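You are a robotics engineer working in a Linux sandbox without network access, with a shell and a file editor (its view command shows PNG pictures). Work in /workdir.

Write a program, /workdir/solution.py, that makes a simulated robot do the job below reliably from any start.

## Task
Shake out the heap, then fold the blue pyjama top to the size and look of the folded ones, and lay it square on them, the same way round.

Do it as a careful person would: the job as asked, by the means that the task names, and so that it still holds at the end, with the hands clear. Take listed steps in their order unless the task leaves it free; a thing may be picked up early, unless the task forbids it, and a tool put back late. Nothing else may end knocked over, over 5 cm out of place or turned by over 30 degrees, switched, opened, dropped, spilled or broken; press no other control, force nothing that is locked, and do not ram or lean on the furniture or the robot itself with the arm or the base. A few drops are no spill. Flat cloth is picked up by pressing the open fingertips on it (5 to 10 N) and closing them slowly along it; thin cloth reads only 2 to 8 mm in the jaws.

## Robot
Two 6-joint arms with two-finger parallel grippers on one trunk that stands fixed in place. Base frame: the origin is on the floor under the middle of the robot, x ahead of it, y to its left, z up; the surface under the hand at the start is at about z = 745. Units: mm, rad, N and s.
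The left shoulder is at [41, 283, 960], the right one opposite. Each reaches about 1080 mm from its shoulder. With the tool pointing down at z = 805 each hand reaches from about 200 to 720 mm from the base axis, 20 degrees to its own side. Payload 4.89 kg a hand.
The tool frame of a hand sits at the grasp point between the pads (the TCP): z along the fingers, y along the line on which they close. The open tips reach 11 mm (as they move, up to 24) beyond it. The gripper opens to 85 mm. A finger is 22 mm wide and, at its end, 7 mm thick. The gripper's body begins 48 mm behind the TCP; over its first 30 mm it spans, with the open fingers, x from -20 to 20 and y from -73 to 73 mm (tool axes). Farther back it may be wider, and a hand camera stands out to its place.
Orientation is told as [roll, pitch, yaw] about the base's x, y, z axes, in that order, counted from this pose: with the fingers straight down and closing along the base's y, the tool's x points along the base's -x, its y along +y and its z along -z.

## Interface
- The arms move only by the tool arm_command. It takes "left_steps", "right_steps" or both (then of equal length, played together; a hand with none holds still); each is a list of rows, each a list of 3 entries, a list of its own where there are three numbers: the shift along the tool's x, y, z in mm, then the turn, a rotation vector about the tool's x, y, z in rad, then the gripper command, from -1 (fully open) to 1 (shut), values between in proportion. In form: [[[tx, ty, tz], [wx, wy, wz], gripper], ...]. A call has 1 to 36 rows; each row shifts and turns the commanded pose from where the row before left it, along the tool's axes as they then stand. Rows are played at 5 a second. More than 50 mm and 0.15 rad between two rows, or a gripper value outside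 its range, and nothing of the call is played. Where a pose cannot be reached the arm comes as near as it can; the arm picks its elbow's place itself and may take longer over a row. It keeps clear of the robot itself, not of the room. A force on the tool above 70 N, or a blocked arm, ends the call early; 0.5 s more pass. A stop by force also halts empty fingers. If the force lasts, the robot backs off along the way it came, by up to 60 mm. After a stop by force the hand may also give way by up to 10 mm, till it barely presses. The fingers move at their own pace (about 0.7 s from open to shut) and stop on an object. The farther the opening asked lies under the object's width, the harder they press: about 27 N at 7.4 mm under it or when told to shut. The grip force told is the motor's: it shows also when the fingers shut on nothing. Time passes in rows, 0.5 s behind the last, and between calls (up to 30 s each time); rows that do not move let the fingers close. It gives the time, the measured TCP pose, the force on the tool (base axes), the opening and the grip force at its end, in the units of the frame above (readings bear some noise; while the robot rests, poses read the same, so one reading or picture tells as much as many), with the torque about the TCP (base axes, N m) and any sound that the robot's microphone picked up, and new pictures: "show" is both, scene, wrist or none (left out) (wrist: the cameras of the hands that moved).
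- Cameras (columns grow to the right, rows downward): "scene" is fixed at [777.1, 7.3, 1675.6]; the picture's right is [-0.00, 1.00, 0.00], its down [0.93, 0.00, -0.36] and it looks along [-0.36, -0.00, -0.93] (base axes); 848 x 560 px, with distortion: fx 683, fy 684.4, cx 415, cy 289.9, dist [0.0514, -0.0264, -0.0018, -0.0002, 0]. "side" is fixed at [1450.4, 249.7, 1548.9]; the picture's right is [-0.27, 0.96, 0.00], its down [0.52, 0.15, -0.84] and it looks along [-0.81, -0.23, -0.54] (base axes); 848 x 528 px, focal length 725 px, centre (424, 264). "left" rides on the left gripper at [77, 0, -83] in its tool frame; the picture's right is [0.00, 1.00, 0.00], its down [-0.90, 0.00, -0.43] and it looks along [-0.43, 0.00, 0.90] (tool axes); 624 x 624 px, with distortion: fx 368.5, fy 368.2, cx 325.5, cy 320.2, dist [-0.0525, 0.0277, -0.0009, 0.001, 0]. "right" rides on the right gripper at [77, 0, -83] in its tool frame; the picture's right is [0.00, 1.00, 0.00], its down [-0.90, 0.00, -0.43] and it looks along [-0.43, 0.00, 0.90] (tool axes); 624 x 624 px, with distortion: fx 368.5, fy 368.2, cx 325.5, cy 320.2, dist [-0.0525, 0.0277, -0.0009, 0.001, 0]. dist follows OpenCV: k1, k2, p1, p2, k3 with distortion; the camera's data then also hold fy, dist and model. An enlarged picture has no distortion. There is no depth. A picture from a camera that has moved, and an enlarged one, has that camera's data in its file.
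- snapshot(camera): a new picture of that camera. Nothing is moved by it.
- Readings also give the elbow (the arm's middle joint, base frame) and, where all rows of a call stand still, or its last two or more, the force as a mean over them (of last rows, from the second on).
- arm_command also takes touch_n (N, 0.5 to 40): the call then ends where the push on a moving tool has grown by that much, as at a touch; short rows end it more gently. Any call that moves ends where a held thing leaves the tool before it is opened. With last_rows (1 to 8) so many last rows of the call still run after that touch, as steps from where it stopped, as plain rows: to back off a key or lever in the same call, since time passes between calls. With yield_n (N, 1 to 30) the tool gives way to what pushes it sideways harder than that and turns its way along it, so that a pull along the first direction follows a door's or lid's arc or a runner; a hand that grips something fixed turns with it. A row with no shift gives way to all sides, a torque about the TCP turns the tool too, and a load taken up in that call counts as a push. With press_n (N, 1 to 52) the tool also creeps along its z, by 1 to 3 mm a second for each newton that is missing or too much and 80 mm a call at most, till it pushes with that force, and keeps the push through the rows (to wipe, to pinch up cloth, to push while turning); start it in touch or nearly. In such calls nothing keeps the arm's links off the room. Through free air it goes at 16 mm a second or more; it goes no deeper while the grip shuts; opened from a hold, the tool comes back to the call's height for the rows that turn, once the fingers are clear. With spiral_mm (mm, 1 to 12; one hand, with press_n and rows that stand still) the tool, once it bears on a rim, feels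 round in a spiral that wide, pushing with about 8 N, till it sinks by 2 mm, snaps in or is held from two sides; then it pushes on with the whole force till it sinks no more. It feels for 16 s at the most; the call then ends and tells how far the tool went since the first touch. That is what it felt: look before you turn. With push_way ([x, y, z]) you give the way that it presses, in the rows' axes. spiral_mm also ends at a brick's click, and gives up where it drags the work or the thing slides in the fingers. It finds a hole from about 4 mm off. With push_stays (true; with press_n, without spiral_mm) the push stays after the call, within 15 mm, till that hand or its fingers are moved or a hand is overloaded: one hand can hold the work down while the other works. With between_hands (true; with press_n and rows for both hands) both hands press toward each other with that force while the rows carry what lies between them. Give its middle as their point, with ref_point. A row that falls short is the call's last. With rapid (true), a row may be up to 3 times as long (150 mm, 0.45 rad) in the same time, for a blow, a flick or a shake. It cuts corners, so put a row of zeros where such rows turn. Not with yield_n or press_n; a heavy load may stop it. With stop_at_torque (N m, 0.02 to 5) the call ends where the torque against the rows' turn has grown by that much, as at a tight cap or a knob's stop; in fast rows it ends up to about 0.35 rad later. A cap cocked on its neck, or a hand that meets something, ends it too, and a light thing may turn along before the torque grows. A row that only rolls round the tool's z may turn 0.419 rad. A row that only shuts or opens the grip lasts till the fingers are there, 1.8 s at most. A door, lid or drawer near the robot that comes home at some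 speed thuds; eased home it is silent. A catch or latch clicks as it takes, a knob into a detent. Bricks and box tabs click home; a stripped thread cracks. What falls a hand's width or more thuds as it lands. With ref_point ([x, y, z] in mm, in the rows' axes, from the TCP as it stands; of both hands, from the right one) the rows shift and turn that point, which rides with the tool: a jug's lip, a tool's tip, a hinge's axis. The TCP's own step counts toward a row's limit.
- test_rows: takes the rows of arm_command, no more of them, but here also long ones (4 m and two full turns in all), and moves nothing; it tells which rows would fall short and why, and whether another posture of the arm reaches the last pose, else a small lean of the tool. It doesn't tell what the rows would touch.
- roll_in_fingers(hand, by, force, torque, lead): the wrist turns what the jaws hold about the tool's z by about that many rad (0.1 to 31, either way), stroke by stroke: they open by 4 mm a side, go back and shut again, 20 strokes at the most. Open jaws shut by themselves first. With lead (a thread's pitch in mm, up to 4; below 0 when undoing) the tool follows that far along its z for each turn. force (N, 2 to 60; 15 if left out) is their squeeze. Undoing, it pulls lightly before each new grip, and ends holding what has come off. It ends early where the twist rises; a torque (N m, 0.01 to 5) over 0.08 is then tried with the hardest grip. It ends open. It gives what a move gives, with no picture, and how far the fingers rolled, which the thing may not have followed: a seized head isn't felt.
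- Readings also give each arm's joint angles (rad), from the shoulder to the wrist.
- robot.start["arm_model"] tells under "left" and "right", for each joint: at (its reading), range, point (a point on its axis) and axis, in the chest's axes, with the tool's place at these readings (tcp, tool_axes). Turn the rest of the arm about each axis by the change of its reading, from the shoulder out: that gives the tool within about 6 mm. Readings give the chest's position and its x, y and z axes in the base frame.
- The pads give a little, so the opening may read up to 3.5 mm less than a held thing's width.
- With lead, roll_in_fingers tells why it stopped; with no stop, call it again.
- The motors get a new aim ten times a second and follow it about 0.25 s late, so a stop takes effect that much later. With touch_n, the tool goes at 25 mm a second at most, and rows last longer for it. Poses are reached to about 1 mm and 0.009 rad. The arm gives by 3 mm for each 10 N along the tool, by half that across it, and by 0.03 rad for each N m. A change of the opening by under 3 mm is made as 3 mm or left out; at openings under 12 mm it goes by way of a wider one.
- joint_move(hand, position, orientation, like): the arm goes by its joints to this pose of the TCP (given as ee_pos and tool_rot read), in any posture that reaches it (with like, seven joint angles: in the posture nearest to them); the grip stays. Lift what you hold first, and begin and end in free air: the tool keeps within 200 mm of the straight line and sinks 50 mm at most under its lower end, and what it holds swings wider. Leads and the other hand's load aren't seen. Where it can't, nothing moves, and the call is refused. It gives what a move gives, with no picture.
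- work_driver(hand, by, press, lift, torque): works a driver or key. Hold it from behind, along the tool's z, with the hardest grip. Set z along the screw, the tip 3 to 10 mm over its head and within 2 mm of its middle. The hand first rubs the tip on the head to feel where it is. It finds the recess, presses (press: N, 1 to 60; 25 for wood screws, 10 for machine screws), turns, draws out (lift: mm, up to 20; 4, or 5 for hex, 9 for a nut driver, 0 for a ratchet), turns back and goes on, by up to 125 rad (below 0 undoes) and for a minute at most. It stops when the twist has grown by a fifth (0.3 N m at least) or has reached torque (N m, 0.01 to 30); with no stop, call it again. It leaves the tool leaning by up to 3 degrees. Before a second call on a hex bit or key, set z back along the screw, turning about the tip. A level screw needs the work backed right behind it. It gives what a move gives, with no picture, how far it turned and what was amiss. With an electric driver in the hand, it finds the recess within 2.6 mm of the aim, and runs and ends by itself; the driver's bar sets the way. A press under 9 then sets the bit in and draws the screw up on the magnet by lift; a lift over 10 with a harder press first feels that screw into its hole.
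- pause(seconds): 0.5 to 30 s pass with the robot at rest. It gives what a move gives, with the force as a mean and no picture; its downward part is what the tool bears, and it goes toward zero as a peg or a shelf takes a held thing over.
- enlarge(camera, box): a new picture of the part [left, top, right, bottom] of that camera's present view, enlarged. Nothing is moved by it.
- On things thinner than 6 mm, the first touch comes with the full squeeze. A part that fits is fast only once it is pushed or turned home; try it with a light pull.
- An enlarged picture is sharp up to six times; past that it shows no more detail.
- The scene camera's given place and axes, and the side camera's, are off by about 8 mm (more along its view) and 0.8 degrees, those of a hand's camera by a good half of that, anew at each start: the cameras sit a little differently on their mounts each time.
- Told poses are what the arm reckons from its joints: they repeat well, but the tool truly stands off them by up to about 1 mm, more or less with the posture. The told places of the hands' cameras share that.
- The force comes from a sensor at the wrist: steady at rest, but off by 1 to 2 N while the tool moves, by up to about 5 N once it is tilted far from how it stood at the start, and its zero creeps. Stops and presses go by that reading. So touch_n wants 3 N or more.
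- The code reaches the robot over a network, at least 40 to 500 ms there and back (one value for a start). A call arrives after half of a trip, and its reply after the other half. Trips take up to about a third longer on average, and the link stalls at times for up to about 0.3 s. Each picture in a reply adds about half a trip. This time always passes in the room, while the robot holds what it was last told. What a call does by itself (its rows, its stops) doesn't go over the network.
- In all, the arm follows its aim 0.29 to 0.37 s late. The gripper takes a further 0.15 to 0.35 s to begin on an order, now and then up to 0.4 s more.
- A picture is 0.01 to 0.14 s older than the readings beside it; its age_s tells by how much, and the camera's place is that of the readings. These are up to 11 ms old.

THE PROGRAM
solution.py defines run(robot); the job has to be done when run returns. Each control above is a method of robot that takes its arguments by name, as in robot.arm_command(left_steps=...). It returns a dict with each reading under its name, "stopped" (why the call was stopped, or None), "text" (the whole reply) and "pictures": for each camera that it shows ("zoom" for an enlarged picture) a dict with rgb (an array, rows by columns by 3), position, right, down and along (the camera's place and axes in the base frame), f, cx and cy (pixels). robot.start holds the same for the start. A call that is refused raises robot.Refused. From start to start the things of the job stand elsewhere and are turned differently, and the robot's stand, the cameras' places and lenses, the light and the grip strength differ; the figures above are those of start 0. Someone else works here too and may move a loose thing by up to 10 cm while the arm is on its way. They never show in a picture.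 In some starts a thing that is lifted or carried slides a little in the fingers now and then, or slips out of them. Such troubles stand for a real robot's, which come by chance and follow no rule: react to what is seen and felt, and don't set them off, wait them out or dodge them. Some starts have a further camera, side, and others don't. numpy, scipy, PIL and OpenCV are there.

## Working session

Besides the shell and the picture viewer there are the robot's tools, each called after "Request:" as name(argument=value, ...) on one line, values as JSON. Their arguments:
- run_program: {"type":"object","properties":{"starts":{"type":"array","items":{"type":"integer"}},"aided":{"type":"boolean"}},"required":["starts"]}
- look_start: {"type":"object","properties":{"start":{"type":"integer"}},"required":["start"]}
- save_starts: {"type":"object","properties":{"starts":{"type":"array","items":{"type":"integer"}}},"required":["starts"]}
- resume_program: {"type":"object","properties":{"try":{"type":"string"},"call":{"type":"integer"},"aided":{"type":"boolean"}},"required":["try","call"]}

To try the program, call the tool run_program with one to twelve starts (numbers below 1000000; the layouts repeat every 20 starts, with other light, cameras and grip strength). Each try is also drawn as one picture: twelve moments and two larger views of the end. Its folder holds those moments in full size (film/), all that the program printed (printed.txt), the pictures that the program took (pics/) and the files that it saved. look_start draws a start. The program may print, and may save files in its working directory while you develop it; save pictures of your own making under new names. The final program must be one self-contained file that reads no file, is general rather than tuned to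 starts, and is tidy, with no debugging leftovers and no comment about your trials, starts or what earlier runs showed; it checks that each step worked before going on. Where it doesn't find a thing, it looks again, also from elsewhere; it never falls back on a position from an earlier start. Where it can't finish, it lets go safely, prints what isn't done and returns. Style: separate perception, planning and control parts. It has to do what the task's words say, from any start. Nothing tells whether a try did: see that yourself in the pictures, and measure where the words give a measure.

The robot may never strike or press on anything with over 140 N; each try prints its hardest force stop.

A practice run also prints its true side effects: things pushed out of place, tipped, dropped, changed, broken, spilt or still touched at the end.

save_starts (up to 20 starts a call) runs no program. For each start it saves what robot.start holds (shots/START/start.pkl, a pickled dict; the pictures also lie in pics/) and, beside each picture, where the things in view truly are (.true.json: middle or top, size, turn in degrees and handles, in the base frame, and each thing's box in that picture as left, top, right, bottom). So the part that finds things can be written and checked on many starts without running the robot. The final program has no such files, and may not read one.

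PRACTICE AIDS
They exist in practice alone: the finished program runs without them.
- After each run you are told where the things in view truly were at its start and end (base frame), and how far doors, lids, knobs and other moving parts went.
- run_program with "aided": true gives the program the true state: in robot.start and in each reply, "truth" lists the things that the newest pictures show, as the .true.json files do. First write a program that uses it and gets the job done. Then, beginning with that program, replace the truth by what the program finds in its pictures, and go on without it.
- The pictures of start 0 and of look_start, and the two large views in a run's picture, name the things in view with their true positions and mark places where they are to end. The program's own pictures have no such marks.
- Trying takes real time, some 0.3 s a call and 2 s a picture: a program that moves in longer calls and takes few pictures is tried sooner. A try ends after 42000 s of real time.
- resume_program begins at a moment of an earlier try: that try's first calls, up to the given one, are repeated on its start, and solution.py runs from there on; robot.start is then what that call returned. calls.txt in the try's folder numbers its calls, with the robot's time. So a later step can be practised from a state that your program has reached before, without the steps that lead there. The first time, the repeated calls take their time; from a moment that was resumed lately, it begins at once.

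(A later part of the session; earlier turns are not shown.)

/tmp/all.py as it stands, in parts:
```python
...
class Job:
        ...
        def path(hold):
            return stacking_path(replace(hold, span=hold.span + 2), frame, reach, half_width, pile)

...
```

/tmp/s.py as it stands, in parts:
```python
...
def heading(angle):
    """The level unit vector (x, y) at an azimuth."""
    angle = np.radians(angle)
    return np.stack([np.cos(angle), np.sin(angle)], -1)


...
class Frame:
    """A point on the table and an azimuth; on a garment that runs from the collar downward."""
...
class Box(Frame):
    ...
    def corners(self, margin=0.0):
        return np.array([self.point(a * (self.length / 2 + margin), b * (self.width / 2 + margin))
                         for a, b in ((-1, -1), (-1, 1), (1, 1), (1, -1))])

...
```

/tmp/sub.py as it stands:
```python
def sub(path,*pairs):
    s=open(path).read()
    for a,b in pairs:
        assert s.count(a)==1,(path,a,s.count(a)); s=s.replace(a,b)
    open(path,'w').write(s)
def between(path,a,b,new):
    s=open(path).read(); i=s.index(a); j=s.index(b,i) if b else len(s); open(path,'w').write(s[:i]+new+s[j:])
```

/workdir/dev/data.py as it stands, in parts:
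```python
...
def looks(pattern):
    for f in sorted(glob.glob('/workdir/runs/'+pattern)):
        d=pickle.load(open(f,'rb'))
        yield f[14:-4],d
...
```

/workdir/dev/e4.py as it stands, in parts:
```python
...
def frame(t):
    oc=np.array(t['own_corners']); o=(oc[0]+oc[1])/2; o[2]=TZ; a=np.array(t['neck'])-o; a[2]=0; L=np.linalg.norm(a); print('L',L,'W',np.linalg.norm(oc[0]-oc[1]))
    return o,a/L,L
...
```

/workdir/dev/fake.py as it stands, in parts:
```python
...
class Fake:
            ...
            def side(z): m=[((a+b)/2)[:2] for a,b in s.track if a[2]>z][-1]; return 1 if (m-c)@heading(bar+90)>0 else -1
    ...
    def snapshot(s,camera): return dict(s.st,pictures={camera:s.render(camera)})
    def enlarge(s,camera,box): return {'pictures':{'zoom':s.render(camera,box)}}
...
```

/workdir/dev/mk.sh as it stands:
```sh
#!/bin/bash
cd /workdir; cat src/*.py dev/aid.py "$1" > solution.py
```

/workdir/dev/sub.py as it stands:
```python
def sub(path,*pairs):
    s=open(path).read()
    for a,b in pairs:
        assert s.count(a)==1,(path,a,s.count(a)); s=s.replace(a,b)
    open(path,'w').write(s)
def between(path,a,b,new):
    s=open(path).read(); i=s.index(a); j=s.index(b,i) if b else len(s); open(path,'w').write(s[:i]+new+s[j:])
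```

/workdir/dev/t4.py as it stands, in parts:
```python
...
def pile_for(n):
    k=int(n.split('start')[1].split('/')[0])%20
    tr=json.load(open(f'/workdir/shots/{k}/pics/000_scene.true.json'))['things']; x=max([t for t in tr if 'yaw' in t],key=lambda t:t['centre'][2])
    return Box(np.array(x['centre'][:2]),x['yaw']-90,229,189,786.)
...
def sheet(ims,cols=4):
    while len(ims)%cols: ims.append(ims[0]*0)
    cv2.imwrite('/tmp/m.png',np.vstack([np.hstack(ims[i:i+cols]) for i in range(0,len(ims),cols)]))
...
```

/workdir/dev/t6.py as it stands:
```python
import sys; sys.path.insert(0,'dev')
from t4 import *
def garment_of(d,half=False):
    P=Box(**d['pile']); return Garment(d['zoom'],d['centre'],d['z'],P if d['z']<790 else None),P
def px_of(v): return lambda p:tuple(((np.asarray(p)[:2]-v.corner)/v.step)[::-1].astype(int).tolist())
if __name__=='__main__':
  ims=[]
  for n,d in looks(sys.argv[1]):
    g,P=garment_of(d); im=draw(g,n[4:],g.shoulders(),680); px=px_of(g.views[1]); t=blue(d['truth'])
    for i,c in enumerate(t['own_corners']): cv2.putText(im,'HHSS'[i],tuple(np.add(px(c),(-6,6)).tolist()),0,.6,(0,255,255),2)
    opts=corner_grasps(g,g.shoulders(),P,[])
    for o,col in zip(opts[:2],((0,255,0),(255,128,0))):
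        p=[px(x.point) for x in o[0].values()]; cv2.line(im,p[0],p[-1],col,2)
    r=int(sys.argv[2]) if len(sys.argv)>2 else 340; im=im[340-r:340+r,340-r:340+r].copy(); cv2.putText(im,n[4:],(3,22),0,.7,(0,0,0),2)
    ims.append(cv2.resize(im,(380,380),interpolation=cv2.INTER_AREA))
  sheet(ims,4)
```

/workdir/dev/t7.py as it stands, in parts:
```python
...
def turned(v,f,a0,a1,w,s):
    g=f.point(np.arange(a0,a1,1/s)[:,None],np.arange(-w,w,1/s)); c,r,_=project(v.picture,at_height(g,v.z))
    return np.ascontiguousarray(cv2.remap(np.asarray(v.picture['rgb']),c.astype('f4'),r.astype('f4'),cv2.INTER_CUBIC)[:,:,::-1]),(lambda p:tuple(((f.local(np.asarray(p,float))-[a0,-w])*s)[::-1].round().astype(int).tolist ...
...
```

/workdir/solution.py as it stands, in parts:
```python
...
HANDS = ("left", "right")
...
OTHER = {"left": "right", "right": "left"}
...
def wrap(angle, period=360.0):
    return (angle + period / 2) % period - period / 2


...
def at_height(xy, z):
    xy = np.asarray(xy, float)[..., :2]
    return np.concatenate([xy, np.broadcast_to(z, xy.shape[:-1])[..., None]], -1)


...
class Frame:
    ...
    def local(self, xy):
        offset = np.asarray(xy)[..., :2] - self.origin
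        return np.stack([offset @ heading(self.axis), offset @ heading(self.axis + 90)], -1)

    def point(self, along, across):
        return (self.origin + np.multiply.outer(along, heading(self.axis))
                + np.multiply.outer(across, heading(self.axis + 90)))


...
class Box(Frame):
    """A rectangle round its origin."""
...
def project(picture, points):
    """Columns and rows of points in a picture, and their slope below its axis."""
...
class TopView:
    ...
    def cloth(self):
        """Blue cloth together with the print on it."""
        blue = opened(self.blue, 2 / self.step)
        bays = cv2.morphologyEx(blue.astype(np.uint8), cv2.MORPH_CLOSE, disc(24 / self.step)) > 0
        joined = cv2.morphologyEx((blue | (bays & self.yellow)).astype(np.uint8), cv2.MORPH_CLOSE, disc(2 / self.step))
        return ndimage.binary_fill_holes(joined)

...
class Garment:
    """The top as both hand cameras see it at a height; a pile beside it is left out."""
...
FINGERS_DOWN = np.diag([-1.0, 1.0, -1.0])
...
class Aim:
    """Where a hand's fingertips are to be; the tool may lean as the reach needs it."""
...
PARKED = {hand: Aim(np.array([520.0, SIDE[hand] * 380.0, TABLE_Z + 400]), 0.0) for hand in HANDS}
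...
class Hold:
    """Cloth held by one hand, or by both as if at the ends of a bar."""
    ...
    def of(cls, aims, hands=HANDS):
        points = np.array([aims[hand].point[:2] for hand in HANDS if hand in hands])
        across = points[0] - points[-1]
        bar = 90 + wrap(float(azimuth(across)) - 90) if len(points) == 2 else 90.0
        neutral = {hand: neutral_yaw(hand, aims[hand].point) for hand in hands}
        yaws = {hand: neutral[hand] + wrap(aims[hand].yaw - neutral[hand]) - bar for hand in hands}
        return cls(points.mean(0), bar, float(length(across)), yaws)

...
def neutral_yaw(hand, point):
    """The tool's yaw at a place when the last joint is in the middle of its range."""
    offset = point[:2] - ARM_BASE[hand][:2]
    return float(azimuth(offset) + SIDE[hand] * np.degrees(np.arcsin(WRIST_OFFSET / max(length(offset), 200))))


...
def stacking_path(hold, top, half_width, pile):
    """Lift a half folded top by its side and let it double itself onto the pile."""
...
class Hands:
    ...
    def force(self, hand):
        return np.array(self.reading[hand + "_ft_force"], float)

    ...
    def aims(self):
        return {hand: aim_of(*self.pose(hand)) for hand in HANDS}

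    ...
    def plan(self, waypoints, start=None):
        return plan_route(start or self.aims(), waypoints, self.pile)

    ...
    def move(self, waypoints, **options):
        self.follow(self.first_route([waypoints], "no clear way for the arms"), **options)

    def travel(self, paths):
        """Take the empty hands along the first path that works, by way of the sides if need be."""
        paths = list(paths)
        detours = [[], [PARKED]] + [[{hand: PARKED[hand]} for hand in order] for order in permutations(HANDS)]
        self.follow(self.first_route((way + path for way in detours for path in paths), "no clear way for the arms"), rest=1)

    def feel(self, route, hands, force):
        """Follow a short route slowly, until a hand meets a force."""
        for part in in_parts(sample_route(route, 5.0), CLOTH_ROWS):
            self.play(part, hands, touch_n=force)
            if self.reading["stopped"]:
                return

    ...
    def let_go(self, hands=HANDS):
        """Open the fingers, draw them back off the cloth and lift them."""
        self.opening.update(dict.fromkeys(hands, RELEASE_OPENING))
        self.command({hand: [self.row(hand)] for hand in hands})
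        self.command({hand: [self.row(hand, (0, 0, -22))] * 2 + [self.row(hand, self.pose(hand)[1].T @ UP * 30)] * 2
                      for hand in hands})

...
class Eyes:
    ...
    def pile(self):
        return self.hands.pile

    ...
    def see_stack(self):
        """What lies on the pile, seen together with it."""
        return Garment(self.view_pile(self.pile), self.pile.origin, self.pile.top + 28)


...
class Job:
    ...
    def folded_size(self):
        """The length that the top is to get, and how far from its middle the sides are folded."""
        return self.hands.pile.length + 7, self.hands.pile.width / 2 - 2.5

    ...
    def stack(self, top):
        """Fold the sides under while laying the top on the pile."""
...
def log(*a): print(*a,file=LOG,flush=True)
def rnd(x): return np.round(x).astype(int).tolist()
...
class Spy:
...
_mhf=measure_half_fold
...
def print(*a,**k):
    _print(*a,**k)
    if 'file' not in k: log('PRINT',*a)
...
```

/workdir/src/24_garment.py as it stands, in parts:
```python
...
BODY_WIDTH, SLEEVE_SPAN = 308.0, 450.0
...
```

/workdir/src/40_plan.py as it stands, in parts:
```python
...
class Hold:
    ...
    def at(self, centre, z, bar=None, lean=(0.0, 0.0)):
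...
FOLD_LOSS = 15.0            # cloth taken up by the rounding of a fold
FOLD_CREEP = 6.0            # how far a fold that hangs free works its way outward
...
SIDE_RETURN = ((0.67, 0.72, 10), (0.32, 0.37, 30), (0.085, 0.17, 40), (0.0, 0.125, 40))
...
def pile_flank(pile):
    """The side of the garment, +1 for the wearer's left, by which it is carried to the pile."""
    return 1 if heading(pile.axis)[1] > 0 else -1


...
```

```bash
cd /workdir; mkdir -p old/src_016; cp src/*.py old/src_016/; cat > dev/r1_lib.py <<'EOF'
import glob,re,ast
def restore(robot,run_dir):
    job=Job(robot); H=job.hands; L=open(run_dir+'/log.txt').read()
    d=pickle.load(open(sorted(glob.glob(run_dir+'/*half.pkl'))[-1],'rb'))
    H.pile=Box(**d['pile']); job.eyes.table=Box(**d['table']); job.eyes.offsets=np.array(ast.literal_eval(re.search(r'offsets (.*)',L)[1]))
    top=_mhf(Garment(d['zoom'],d['centre'],d['z'],H.pile),re.findall(r'HALF .* (\w+)',L)[-1]=='True')
    tk=ast.literal_eval(re.findall(r'TAKE (.*)',L)[-1])
    hold=Hold.of({h:Aim(np.array(x[0]+[750.]),x[2]) for h,x in tk.items()})
    H.opening=dict.fromkeys(HANDS,0.)
    return job,top,hold
def look(job,tag):
    log('LOOK',tag); job.eyes.see_stack(); t=top(STATE['truth']); P=job.hands.pile
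    print(tag,'top',t['top_z'],'corners',sorted(rnd(P.local(np.array(t['corners'])))),'z',[c[2] for c in t['corners']],'c',rnd(P.local(np.array(t['centre']))),t['centre'][2])
def over(job,hand,along,across,z,turn):
    P=job.hands.pile; pt=P.point(along,across); yaw=P.axis+turn; n=neutral_yaw(hand,pt); yaw=n+wrap(yaw-n,180)
    return {hand:Aim(at_height(pt,P.top+z),yaw,level_tips=True)}
def pat(job,hand,along,across,force=7.,turn=0,opening=30.):
    H=job.hands; H.opening[hand]=opening
    H.travel([[{OTHER[hand]:PARKED[OTHER[hand]]},over(job,hand,along,across,110,turn),over(job,hand,along,across,65,turn)]])
    H.feel(H.plan([over(job,hand,along,across,8,turn)]),[hand],force)
    print('  pat at',round(H.aims()[hand].point[2]-H.pile.top),H.force(hand))
    H.move([over(job,hand,along,across,100,turn)],shift=25)
def stroke(job,hand,pts,turn=0,opening=10.):
    H=job.hands; H.opening[hand]=opening
    H.travel([[{OTHER[hand]:PARKED[OTHER[hand]]},over(job,hand,*pts[0][:2],110,turn),over(job,hand,*pts[0][:2],65,turn)]])
    H.move([over(job,hand,*p,turn) for p in pts],shift=12)
    print('  stroke end',H.force(hand))
    H.move([over(job,hand,*pts[-1][:2],100,turn)],shift=25)
def peek(robot,job,tag):
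    cam='side' if HAS_SIDE else 'scene'
    try:
        p=robot.snapshot(camera=cam)['pictures'][cam]; c,r,_=project(p,at_height(job.hands.pile.origin,850.)); w=110
        z=robot.enlarge(camera=cam,box=[int(max(c-w,0)),int(max(r-w,0)),int(min(c+w,p['rgb'].shape[1])),int(min(r+w,p['rgb'].shape[0]))])['pictures']['zoom']
        cv2.imwrite('peek_%s.png'%tag,np.asarray(z['rgb'])[:,:,::-1])
    except Exception as e: print('peek',e)
EOF
cat > dev/r1.py <<'EOF'
SRC='/workdir/runs/016_start233'; HAS_SIDE=bool(glob.glob(SRC+'/pics/*side*'))
def run(robot):
    robot=Spy(robot); job,tp,hold=restore(robot,SRC); H=job.hands
    w=stacking_path(hold,tp,job.folded_size()[1],H.pile)
    peek(robot,job,'0')
    H.move(w[3:7],shift=30); peek(robot,job,'1')
    H.move(w[7:],shift=30); H.let_go(); look(job,'base'); peek(robot,job,'2')
    pat(job,'right',88,-58); look(job,'pat'); peek(robot,job,'3')
    stroke(job,'right',[(88,0,30),(88,-85,24)]); look(job,'stroke'); peek(robot,job,'4')
EOF
cat dev/r1_lib.py dev/r1.py > /tmp/x.py; bash dev/mk.sh /tmp/x.py; ls runs/016_start233/pics | head -8
cat > dev/rfake.py <<'EOF'
import sys; sys.path.insert(0,'/workdir/dev')
from fake import *
k=int(sys.argv[1]); os.makedirs(f'/tmp/f_start{k}',exist_ok=True); os.chdir(f'/tmp/f_start{k}')
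g={'__name__':'__main__'}; exec(compile(open('/workdir/solution.py').read(),'s','exec'),g)
r=Fake(k); job,tp,hold=g['restore'](r,g['SRC']); w=g['stacking_path'](hold,tp,job.folded_size()[1],job.hands.pile)
for h in HANDS:
    p,R=g['pose_of'](w[2][h]); r.st[h+'_ee_pos']=p.tolist(); r.st[h+'_tool_rot']=Rotation.from_matrix(R@FINGERS_DOWN).as_euler('xyz').tolist(); r.st[h+'_grip_width']=3.
r.start=r.st; r.cloth=('half',r.cloth[1],759); r.sp=np.zeros(3)
import pickle; g['STATE']['truth']=pickle.load(open(glob.glob(g['SRC']+'/*stack.pkl')[0],'rb'))['truth']
g['run'](r); print(r.st['time_s'])
EOF
python3 dev/rfake.py 233; grep route /tmp/f_start233/log.txt | tail -2 | cut -c1-500
```

```text
000_left.json
000_left.png
000_right.json
000_right.png
000_scene.json
000_scene.png
000_side.json
000_side.png
peek 'side_ee_pos'
peek 'side_ee_pos'
    packet [ 459. -206.] 50 bar 50;base top 847.0 corners [[-100, 87], [-94, -83], [101, 89], [113, -62]] z [799.0, 837.0, 814.0, 797.0] c [19, -1] 806.0
peek 'side_ee_pos'
  pat at 8 [0. 0. 0.]
pat top 847.0 corners [[-100, 87], [-94, -83], [101, 89], [113, -62]] z [799.0, 837.0, 814.0, 797.0] c [19, -1] 806.0
peek 'side_ee_pos'
  stroke end [0. 0. 0.]
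stroke top 847.0 corners [[-100, 87], [-94, -83], [101, 89], [113, -62]] z [799.0, 837.0, 814.0, 797.0] c [19, -1] 806.0
peek 'side_ee_pos'
35.3
   route [{'l': ([612, -60, 1041], -133, [-6, -6]), 'r': ([527, -152, 1041], 47, [0, 0])}, {'l': ([658, -98, 1001], -133, [0, 0]), 'r': ([573, -190, 1001], 47, [-6, 6])}, {'l': ([675, -112, 985], -133, [0, 0]), 'r': ([590, -204, 985], 47, [6, 0])}, {'l': ([617, -64, 912], -130, [8, -6]), 'r': ([537, -160, 912], 50, [2, 0])}]
   route [{'l': ([571, -25, 852], -130, [17, -19]), 'r': ([491, -122, 852], 50, [17, -13])}, {'l': ([540, 0, 818], -130, [25, -32]), 'r': ([460, -96, 818], 50, [31, -26])}, {'l': ([529, 10, 810], -130, [31, -26]), 'r': ([449, -87, 810], 50, [37, -20])}]
```

Request:
resume_program(try="runs/016_start233", call=97, aided=true)

```text
start 233: the program ran to its end; ended at 218 s after 35 calls; force stops 0; side effects: none; picture: runs/017_start233/film.png
truly, at the start (base frame, mm): blue pyjama top middle [707.0, -312.0, 777.0], its own corners (two of the hem, then the upper outer ends) [[636.0, -263.0, 747.0], [704.0, -304.0, 746.0], [672.0, -416.0, 746.0], [719.0, -220.0, 746.0]], the middle of its top edge [751.0, -395.0, 747.0], 21% lying open; folded pyjama top middle [536.0, -105.0, 776.0], turned 140.0 degrees
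truly, at the end (base frame, mm): blue pyjama top middle [575.0, -100.0, 800.0], its own corners (two of the hem, then the upper outer ends) [[511.0, -126.0, 788.0], [498.0, -138.0, 788.0], [575.0, -122.0, 805.0], [526.0, -89.0, 788.0]], the middle of its top edge [474.0, -189.0, 790.0], 29% lying open; folded pyjama top middle [536.0, -105.0, 776.0], turned 140.0 degrees; folded pyjama top middle [528.0, -106.0, 755.0], turned 138.0 degrees
base top 839.0 corners [[-99, 89], [-91, -85], [106, 84], [111, -68]] z [793.0, 810.0, 806.0, 798.0] c [18, -2] 804.0
  pat at 16 [0.5 0.2 3. ]
pat top 827.0 corners [[-99, 88], [-90, -86], [108, 84], [111, -68]] z [793.0, 813.0, 806.0, 798.0] c [18, -2] 802.0
  stroke end [-0.2  0.9  0.5]
stroke top 825.0 corners [[-99, -89], [-70, 79], [108, -115], [132, 35]] z [794.0, 799.0, 810.0, 807.0] c [25, -26] 800.0
```

```bash
cd /workdir; grep -E '^   t |LOOK' runs/017_start233/log.txt | cut -c1-140; cat > dev/t17.py <<'EOF'
import sys; sys.path.insert(0,'dev')
from t7 import *
ims=[]
for run in sys.argv[1:]:
    row=[cv2.resize(cv2.imread(f),(380,380),interpolation=cv2.INTER_AREA) for f in sorted(glob.glob(f'runs/{run}/peek_*.png'))]
    ims+=row+[np.zeros((380,380,3),'u1')]*(-len(row)%5); row=[]
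    for n,d in looks(f'{run}/*stack.pkl'):
        g,P=garment_of(d); T=pile_for(n); im,px=turned(g.views[1],T,-150,150,150,380/300); im=cv2.resize(im,(380,380)); cv2.polylines(im,[np.array([px(c) for c in T.corners()])],True,(0,0,255),1)
        cv2.putText(im,n,(3,16),0,.5,(0,0,255),2); row.append(im)
    ims+=row+[np.zeros((380,380,3),'u1')]*(-len(row)%5)
sheet(ims,5)
EOF
python3 dev/t17.py 017_start233 && echo ok
```

```text
   t 174.8 2055 13 l:[614, -61, 934] F[-1.1, -1.9, -0.5] w3.5 f20.8 r:[532, -159, 933] F[1.8, 0.8, -0.8] w4.5 f20.7 
   t 178.2 2157 9 l:[518, 19, 826] F[0.8, -1.3, -1.8] w3.5 f20.5 r:[437, -81, 828] F[1.9, -0.1, -0.7] w4.5 f21.4 
   t 180.0 2200 1 l:[518, 19, 826] F[1.4, -0.3, -2.1] w30.5 f0.0 r:[438, -81, 828] F[1.7, -1.1, -0.9] w30.5 f0.0 
   t 181.6 2230 4 l:[496, 37, 920] F[1.2, -1.1, -2.1] w30.5 f0.0 r:[415, -71, 925] F[0.8, -0.6, -1.1] w30.5 f0.0 
LOOK base
   t 186.4 2243 19 l:[605, 27, 1152] F[-0.4, 0.9, -0.6] w30.5 f0.0 r:[605, -180, 1149] F[-0.1, 0.3, -0.7] w30.5 f0.1 
   t 193.3 2269 16 l:[520, 382, 1167] F[-0.5, 0.0, -0.2] w30.5 f0.1 r:[640, -72, 870] F[0.3, -0.4, 0.0] w30.5 f0.0 
   t 196.7 2349 12 touch_n r:[640, -72, 820] F[0.5, 0.2, 3.0] w30.5 f0.6 stopped in row 12 (right hand): the force on the tool changed by as
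   t 198.4 2395 4 r:[639, -72, 903] F[-0.2, -0.2, -0.6] w30.5 f0.2 
LOOK pat
   t 201.2 2402 9 l:[604, 27, 1152] F[0.3, 1.3, 0.1] w30.5 f0.0 r:[604, -180, 1150] F[0.4, 0.6, -0.8] w30.5 f0.0 
   t 208.0 2429 16 l:[521, 382, 1166] F[0.4, 0.5, -0.5] w30.5 f0.0 r:[595, -36, 869] F[0.8, 0.1, 0.0] w10.5 f0.1 
   t 210.9 2487 10 r:[660, -90, 829] F[-0.2, 0.9, 0.5] w10.5 f0.4 
   t 212.6 2523 4 r:[660, -90, 904] F[0.9, -0.1, -0.9] w10.5 f0.2 
LOOK stroke
   t 215.3 2530 9 l:[604, 27, 1151] F[0.1, 1.0, -0.4] w30.5 f0.1 r:[605, -182, 1149] F[0.8, 0.0, -0.5] w10.5 f0.1 
ok
```

View /tmp/m.png

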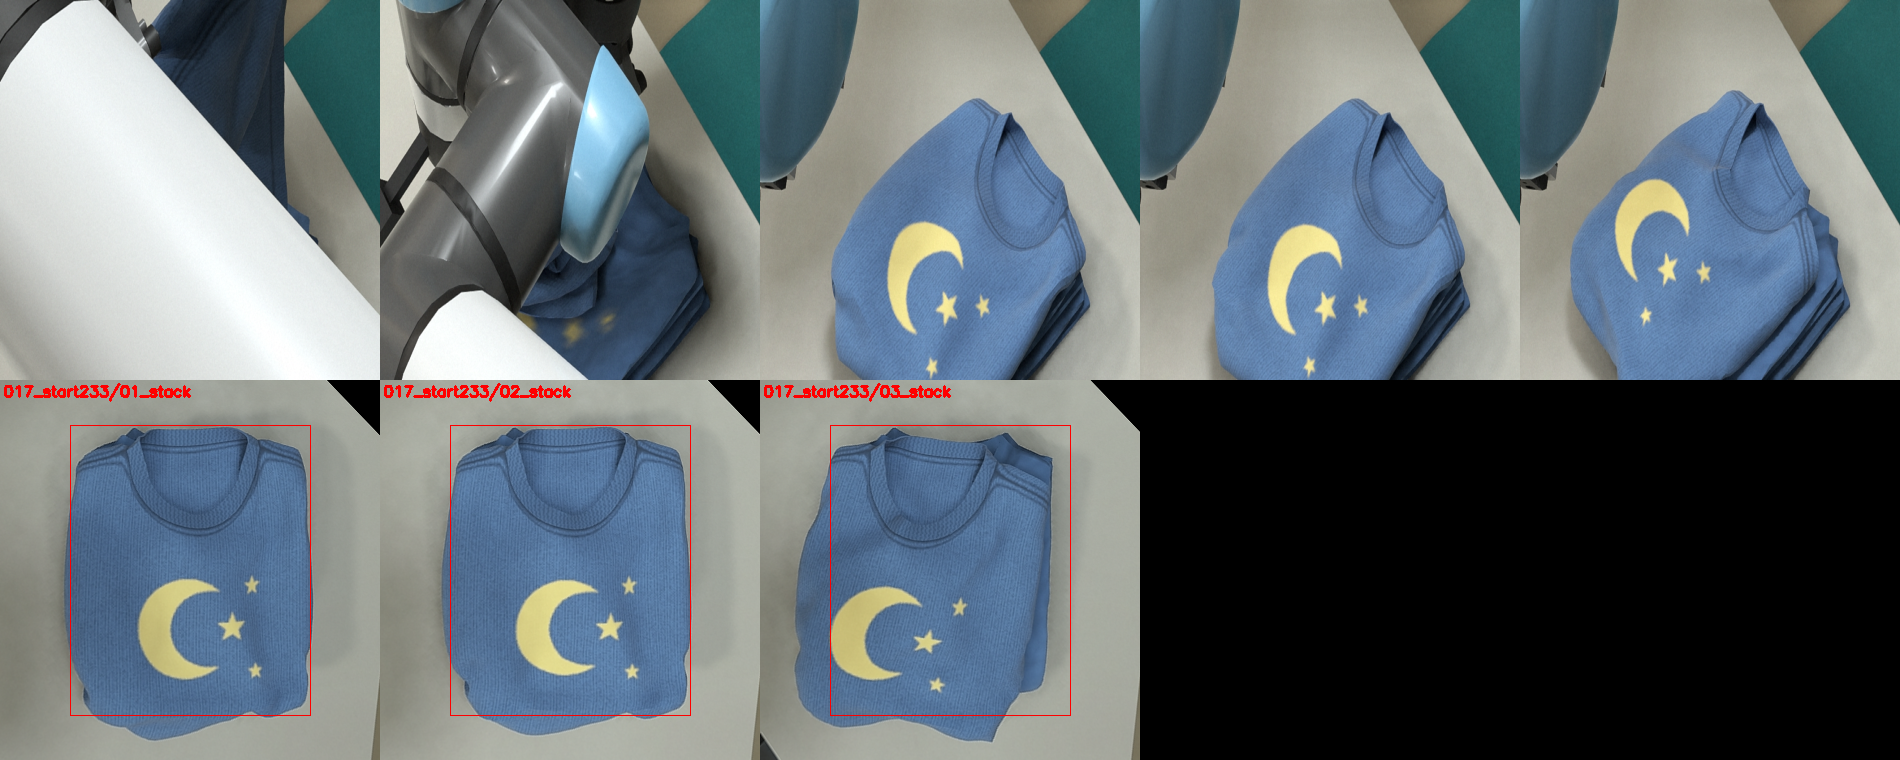

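```bash
cd /workdir; ls runs/017_start233/film runs/017_start233/pics | tr '\n' ' '; python3 - <<'EOF'
import cv2,glob,numpy as np
fs=['runs/016_start233/film/10_173s.png']+sorted(glob.glob('runs/017_start233/pics/000_*.png'))+sorted(glob.glob('runs/017_start233/pics/*side.png'))[:2]
print(fs)
ims=[cv2.resize(cv2.imread(f),(848,560)) for f in fs][:4]
while len(ims)%2: ims.append(ims[0]*0)
cv2.imwrite('/tmp/m.png',np.vstack([np.hstack(ims[i:i+2]) for i in range(0,len(ims),2)]))
EOF
```

```text
runs/017_start233/film: 00_0s.png 01_22s.png 02_33s.png 03_52s.png 04_63s.png 05_82s.png 06_95s.png 07_116s.png 08_133s.png 09_163s.png 10_186s.png 11_218s.png  runs/017_start233/pics: 122_side.json 122_side.png 123_zoom.json 123_zoom.png 126_side.json 126_side.png 127_zoom.json 127_zoom.png 133_left.json 133_left.png 134_right.json 134_right.png 135_zoom.json 135_zoom.png 136_zoom.json 136_zoom.png 137_side.json 137_side.png 138_zoom.json 138_zoom.png 144_left.json 144_left.png 145_right.json 145_right.png 146_zoom.json 146_zoom.png 147_zoom.json 147_zoom.png 148_side.json 148_side.png 149_zoom.json 149_zoom.png 155_left.json 155_left.png 156_right.json 156_right.png 157_zoom.json 157_zoom.png 158_zoom.json 158_zoom.png 159_side.json 159_side.png 160_zoom.json 160_zoom.png ['runs/016_start233/film/10_173s.png', 'runs/017_start233/pics/122_side.png', 'runs/017_start233/pics/126_side.png']
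```

View /tmp/m.png

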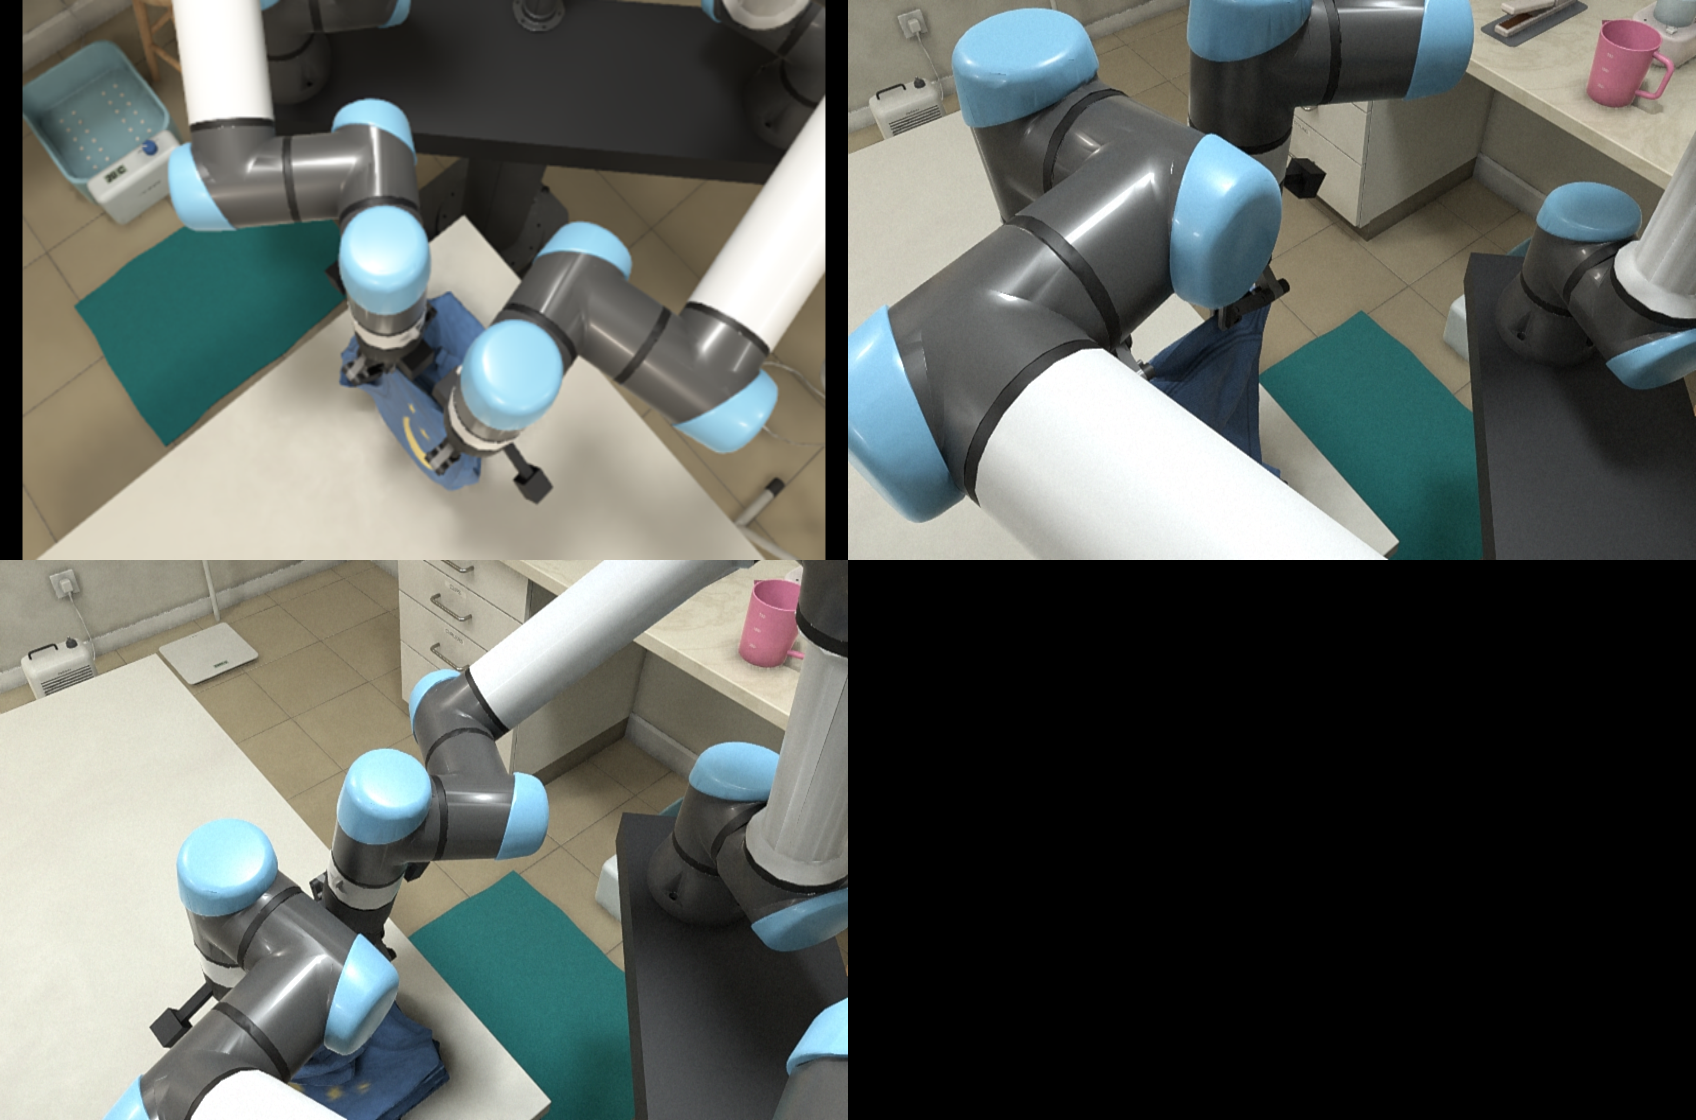

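```bash
cd /workdir; cat > dev/r2.py <<'EOF'
SRC='/workdir/runs/016_start233'; HAS_SIDE=True
def lay(hold,tp,hw,pile,skew=3.,extra=None,back=SIDE_RETURN,dspan=2,tilt=0.,mid=None):
    hold,flank=replace(hold,span=hold.span+dspan),pile_flank(pile)
    along=tp.frame.local(hold.centre)[0]-(tp.collar+tp.fold)/2-FOLD_CREEP
    end=Frame(pile.point(along,flank*(hw-8)),pile.axis-90*flank); bar=pile.axis+90-90*flank
    drop,L,z0=BODY_WIDTH/2+hw-14,2*hw-4,pile.top+6; landing=2*L-drop+FOLD_LOSS; h=drop-L+landing+10
    down=[(landing-25,drop+25),(landing+35,drop-15),(L+15,h)]+[(L+a,h+b) for a,b in extra or []]
    w=[hold.at(end.point(a,0.),z0+r,bar-flank*skew) for a,r in down]
    for st in w: st['left'].point[2]+=tilt/2; st['right'].point[2]-=tilt/2
    return w+[hold.at(end.point(a*L,0.),z0+r*L,bar,l*heading(end.axis)) for a,r,l in back]
VARS={18:dict(extra=[(70,-35),(110,-85),(70,-35),(15,-8)]),
      19:dict(back=((0.68,0.93,10),(0.33,0.68,30),(0.10,0.36,40),(0.0,0.125,40))),
      20:dict(skew=-3.),
      21:dict(dspan=-10),
      22:dict(tilt=-14.)}
def run(robot):
    robot=Spy(robot); job,tp,hold=restore(robot,SRC); H=job.hands
    n=os.path.basename(os.getcwd())[:3]; v=VARS[int(n) if n.isdigit() else int(os.environ['N'])]; print(v)
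    H.move(lay(hold,tp,job.folded_size()[1],H.pile,**v),shift=30); H.let_go(); look(job,'laid')
EOF
cat dev/r1_lib.py dev/r2.py > /tmp/x.py; bash dev/mk.sh /tmp/x.py; for n in 18 19 20 21 22; do N=$n python3 dev/rfake.py 233 | cut -c1-100; done
```

```text
{'extra': [(70, -35), (110, -85), (70, -35), (15, -8)]}
    packet [ 459. -206.] 50 bar 50;laid top 847.0 corners [[-100, 87], [-94, -83], [101, 89], [113, 
14.8
{'back': ((0.68, 0.93, 10), (0.33, 0.68, 30), (0.1, 0.36, 40), (0.0, 0.125, 40))}
    packet [ 459. -206.] 50 bar 50;laid top 847.0 corners [[-100, 87], [-94, -83], [101, 89], [113, 
12.7
{'skew': -3.0}
    packet [ 459. -206.] 50 bar 50;laid top 847.0 corners [[-100, 87], [-94, -83], [101, 89], [113, 
12.2
{'dspan': -10}
    packet [ 459. -206.] 50 bar 50;laid top 847.0 corners [[-100, 87], [-94, -83], [101, 89], [113, 
12.4
{'tilt': -14.0}
    packet [ 459. -206.] 50 bar 50;laid top 847.0 corners [[-100, 87], [-94, -83], [101, 89], [113, 
12.4
```

Request:
resume_program(try="runs/016_start233", call=97, aided=true)

```text
start 233: the program ran to its end; ended at 190 s after 10 calls; force stops 0; side effects: none; picture: runs/018_start233/film.png
truly, at the start (base frame, mm): blue pyjama top middle [707.0, -312.0, 777.0], its own corners (two of the hem, then the upper outer ends) [[636.0, -263.0, 747.0], [704.0, -304.0, 746.0], [672.0, -416.0, 746.0], [719.0, -220.0, 746.0]], the middle of its top edge [751.0, -395.0, 747.0], 21% lying open; folded pyjama top middle [536.0, -105.0, 776.0], turned 140.0 degrees
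truly, at the end (base frame, mm): blue pyjama top middle [556.0, -93.0, 802.0], its own corners (two of the hem, then the upper outer ends) [[518.0, -145.0, 788.0], [490.0, -147.0, 788.0], [567.0, -113.0, 808.0], [522.0, -98.0, 787.0]], the middle of its top edge [467.0, -193.0, 791.0], 29% lying open; folded pyjama top middle [536.0, -105.0, 776.0], turned 140.0 degrees; folded pyjama top middle [528.0, -106.0, 755.0], turned 138.0 degrees
{'extra': [(70, -35), (110, -85), (70, -35), (15, -8)]}
laid top 838.0 corners [[-101, 85], [-91, -93], [106, 83], [113, -86]] z [799.0, 815.0, 806.0, 796.0] c [19, -7] 802.0
```

Request:
resume_program(try="runs/016_start233", call=97, aided=true)

```text
start 233: the program ran to its end; ended at 186 s after 9 calls; force stops 0; side effects: none; picture: runs/019_start233/film.png
truly, at the start (base frame, mm): blue pyjama top middle [707.0, -312.0, 777.0], its own corners (two of the hem, then the upper outer ends) [[636.0, -263.0, 747.0], [704.0, -304.0, 746.0], [672.0, -416.0, 746.0], [719.0, -220.0, 746.0]], the middle of its top edge [751.0, -395.0, 747.0], 21% lying open; folded pyjama top middle [536.0, -105.0, 776.0], turned 140.0 degrees
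truly, at the end (base frame, mm): blue pyjama top middle [550.0, -88.0, 803.0], its own corners (two of the hem, then the upper outer ends) [[504.0, -126.0, 788.0], [487.0, -146.0, 788.0], [547.0, -96.0, 812.0], [523.0, -88.0, 787.0]], the middle of its top edge [463.0, -191.0, 788.0], 30% lying open; folded pyjama top middle [536.0, -105.0, 776.0], turned 140.0 degrees; folded pyjama top middle [528.0, -106.0, 755.0], turned 138.0 degrees
{'back': ((0.68, 0.93, 10), (0.33, 0.68, 30), (0.1, 0.36, 40), (0.0, 0.125, 40))}
laid top 838.0 corners [[-95, 97], [-89, -86], [106, 82], [117, -77]] z [793.0, 817.0, 817.0, 797.0] c [19, 1] 803.0
```

Request:
resume_program(try="runs/016_start233", call=97, aided=true)

```text
start 233: the program ran to its end; ended at 186 s after 9 calls; force stops 0; side effects: none; picture: runs/020_start233/film.png
truly, at the start (base frame, mm): blue pyjama top middle [707.0, -312.0, 777.0], its own corners (two of the hem, then the upper outer ends) [[636.0, -263.0, 747.0], [704.0, -304.0, 746.0], [672.0, -416.0, 746.0], [719.0, -220.0, 746.0]], the middle of its top edge [751.0, -395.0, 747.0], 21% lying open; folded pyjama top middle [536.0, -105.0, 776.0], turned 140.0 degrees
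truly, at the end (base frame, mm): blue pyjama top middle [552.0, -89.0, 803.0], its own corners (two of the hem, then the upper outer ends) [[501.0, -132.0, 788.0], [488.0, -146.0, 788.0], [553.0, -102.0, 805.0], [525.0, -88.0, 788.0]], the middle of its top edge [464.0, -191.0, 789.0], 30% lying open; folded pyjama top middle [536.0, -105.0, 776.0], turned 140.0 degrees; folded pyjama top middle [528.0, -106.0, 755.0], turned 138.0 degrees
{'skew': -3.0}
laid top 841.0 corners [[-99, 88], [-94, -87], [107, 84], [113, -79]] z [802.0, 813.0, 807.0, 798.0] c [19, -1] 803.0
```

```bash
cd /workdir; cat > dev/t18.py <<'EOF'
"stacks of several runs, both cameras"
import sys; sys.path.insert(0,'dev')
from t7 import *
ims=[[],[]]
for run in sys.argv[1:]:
    for n,d in looks(f'{run}*/*stack.pkl'):
        g,P=garment_of(d); T=pile_for(n)
        for i in (0,1):
            im,px=turned(g.views[i],T,-150,150,150,320/300); im=cv2.resize(im,(320,320)); cv2.polylines(im,[np.array([px(c) for c in T.corners()])],True,(0,0,255),1)
            cv2.putText(im,n,(3,16),0,.5,(0,0,255),2); ims[i].append(im)
sheet(ims[0]+ims[1],len(ims[0]))
EOF
python3 dev/t18.py 016_start233 018 019 020 && echo ok
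```

```text
ok
```

View /tmp/m.png

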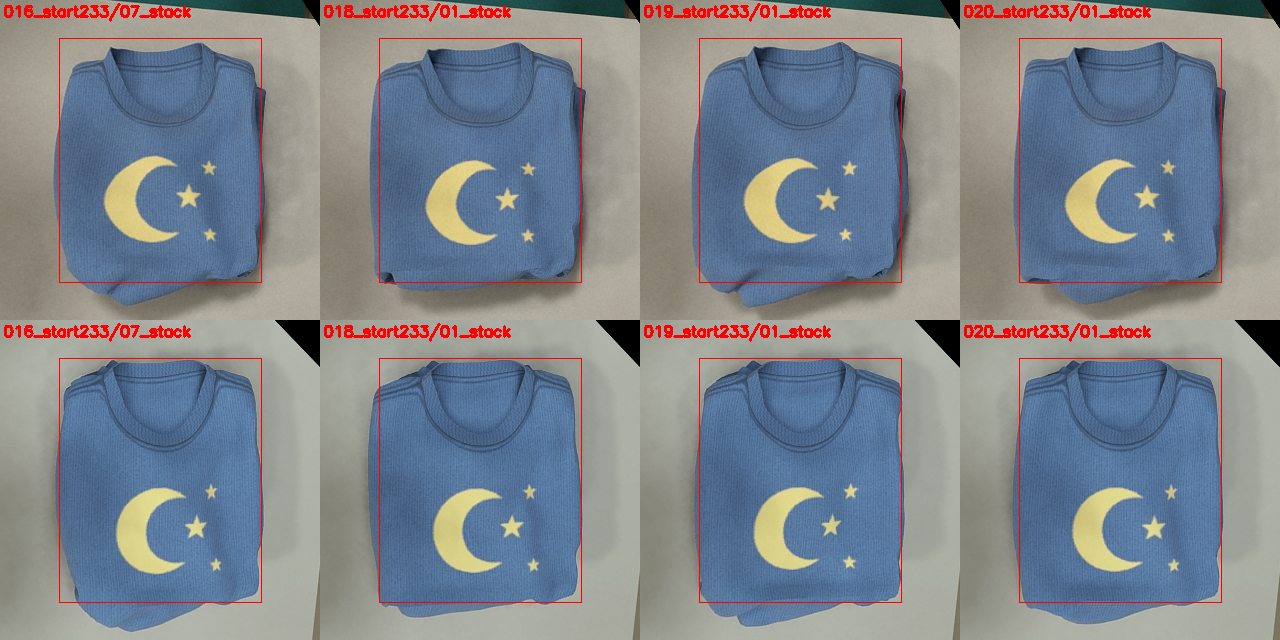

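```bash
cd /workdir; python3 - <<'EOF'
import sys; sys.path.insert(0,'dev')
from sub import *
between('dev/r2.py','      21:dict','def run','''      21:dict(skew=0.,extra=[(45,-45),(65,-80),(45,-45),(15,-8)]),
      22:dict(skew=0.,extra=[(65,-40),(95,-85),(50,-35)])}
''')
sub('dev/r2.py',("look(job,'laid')","look(job,'laid')\n    if n=='022': pat(job,'right',85,-50); look(job,'pat')"))
EOF
cat dev/r1_lib.py dev/r2.py > /tmp/x.py; bash dev/mk.sh /tmp/x.py; for n in 21 22; do N=$n python3 dev/rfake.py 233 | cut -c1-100; done
```

```text
{'skew': 0.0, 'extra': [(45, -45), (65, -80), (45, -45), (15, -8)]}
    packet [ 459. -206.] 50 bar 50;laid top 847.0 corners [[-100, 87], [-94, -83], [101, 89], [113, 
13.9
{'skew': 0.0, 'extra': [(65, -40), (95, -85), (50, -35)]}
    packet [ 459. -206.] 50 bar 50;laid top 847.0 corners [[-100, 87], [-94, -83], [101, 89], [113, 
13.7
```

Request:
resume_program(try="runs/016_start233", call=97, aided=true)

```text
start 233: the program ran to its end; ended at 188 s after 9 calls; force stops 0; side effects: none; picture: runs/021_start233/film.png
truly, at the start (base frame, mm): blue pyjama top middle [707.0, -312.0, 777.0], its own corners (two of the hem, then the upper outer ends) [[636.0, -263.0, 747.0], [704.0, -304.0, 746.0], [672.0, -416.0, 746.0], [719.0, -220.0, 746.0]], the middle of its top edge [751.0, -395.0, 747.0], 21% lying open; folded pyjama top middle [536.0, -105.0, 776.0], turned 140.0 degrees
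truly, at the end (base frame, mm): blue pyjama top middle [553.0, -89.0, 804.0], its own corners (two of the hem, then the upper outer ends) [[506.0, -137.0, 788.0], [491.0, -144.0, 788.0], [555.0, -106.0, 809.0], [521.0, -92.0, 787.0]], the middle of its top edge [467.0, -191.0, 790.0], 29% lying open; folded pyjama top middle [536.0, -105.0, 776.0], turned 140.0 degrees; folded pyjama top middle [528.0, -106.0, 755.0], turned 138.0 degrees
{'skew': 0.0, 'extra': [(45, -45), (65, -80), (45, -45), (15, -8)]}
laid top 840.0 corners [[-99, 87], [-94, -83], [102, 88], [106, -81]] z [806.0, 818.0, 813.0, 797.0] c [20, -2] 804.0
```

Request:
resume_program(try="runs/016_start233", call=97, aided=true)

```text
start 233: the program ran to its end; ended at 201 s after 17 calls; force stops 0; side effects: none; picture: runs/022_start233/film.png
truly, at the start (base frame, mm): blue pyjama top middle [707.0, -312.0, 777.0], its own corners (two of the hem, then the upper outer ends) [[636.0, -263.0, 747.0], [704.0, -304.0, 746.0], [672.0, -416.0, 746.0], [719.0, -220.0, 746.0]], the middle of its top edge [751.0, -395.0, 747.0], 21% lying open; folded pyjama top middle [536.0, -105.0, 776.0], turned 140.0 degrees
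truly, at the end (base frame, mm): blue pyjama top middle [556.0, -90.0, 801.0], its own corners (two of the hem, then the upper outer ends) [[513.0, -137.0, 788.0], [491.0, -146.0, 788.0], [566.0, -114.0, 808.0], [521.0, -90.0, 787.0]], the middle of its top edge [468.0, -193.0, 789.0], 30% lying open; folded pyjama top middle [536.0, -105.0, 776.0], turned 140.0 degrees; folded pyjama top middle [528.0, -106.0, 755.0], turned 138.0 degrees
{'skew': 0.0, 'extra': [(65, -40), (95, -85), (50, -35)]}
laid top 837.0 corners [[-99, 87], [-96, -84], [106, 84], [116, -85]] z [802.0, 819.0, 807.0, 796.0] c [20, -4] 803.0
  pat at 16 [-0.1 -0.8  4.4]
pat top 827.0 corners [[-98, 83], [-96, -85], [109, 83], [116, -87]] z [802.0, 798.0, 806.0, 797.0] c [21, -5] 801.0
```

```bash
cd /workdir; python3 dev/t18.py 018 021 022 && echo ok
```

```text
ok
```

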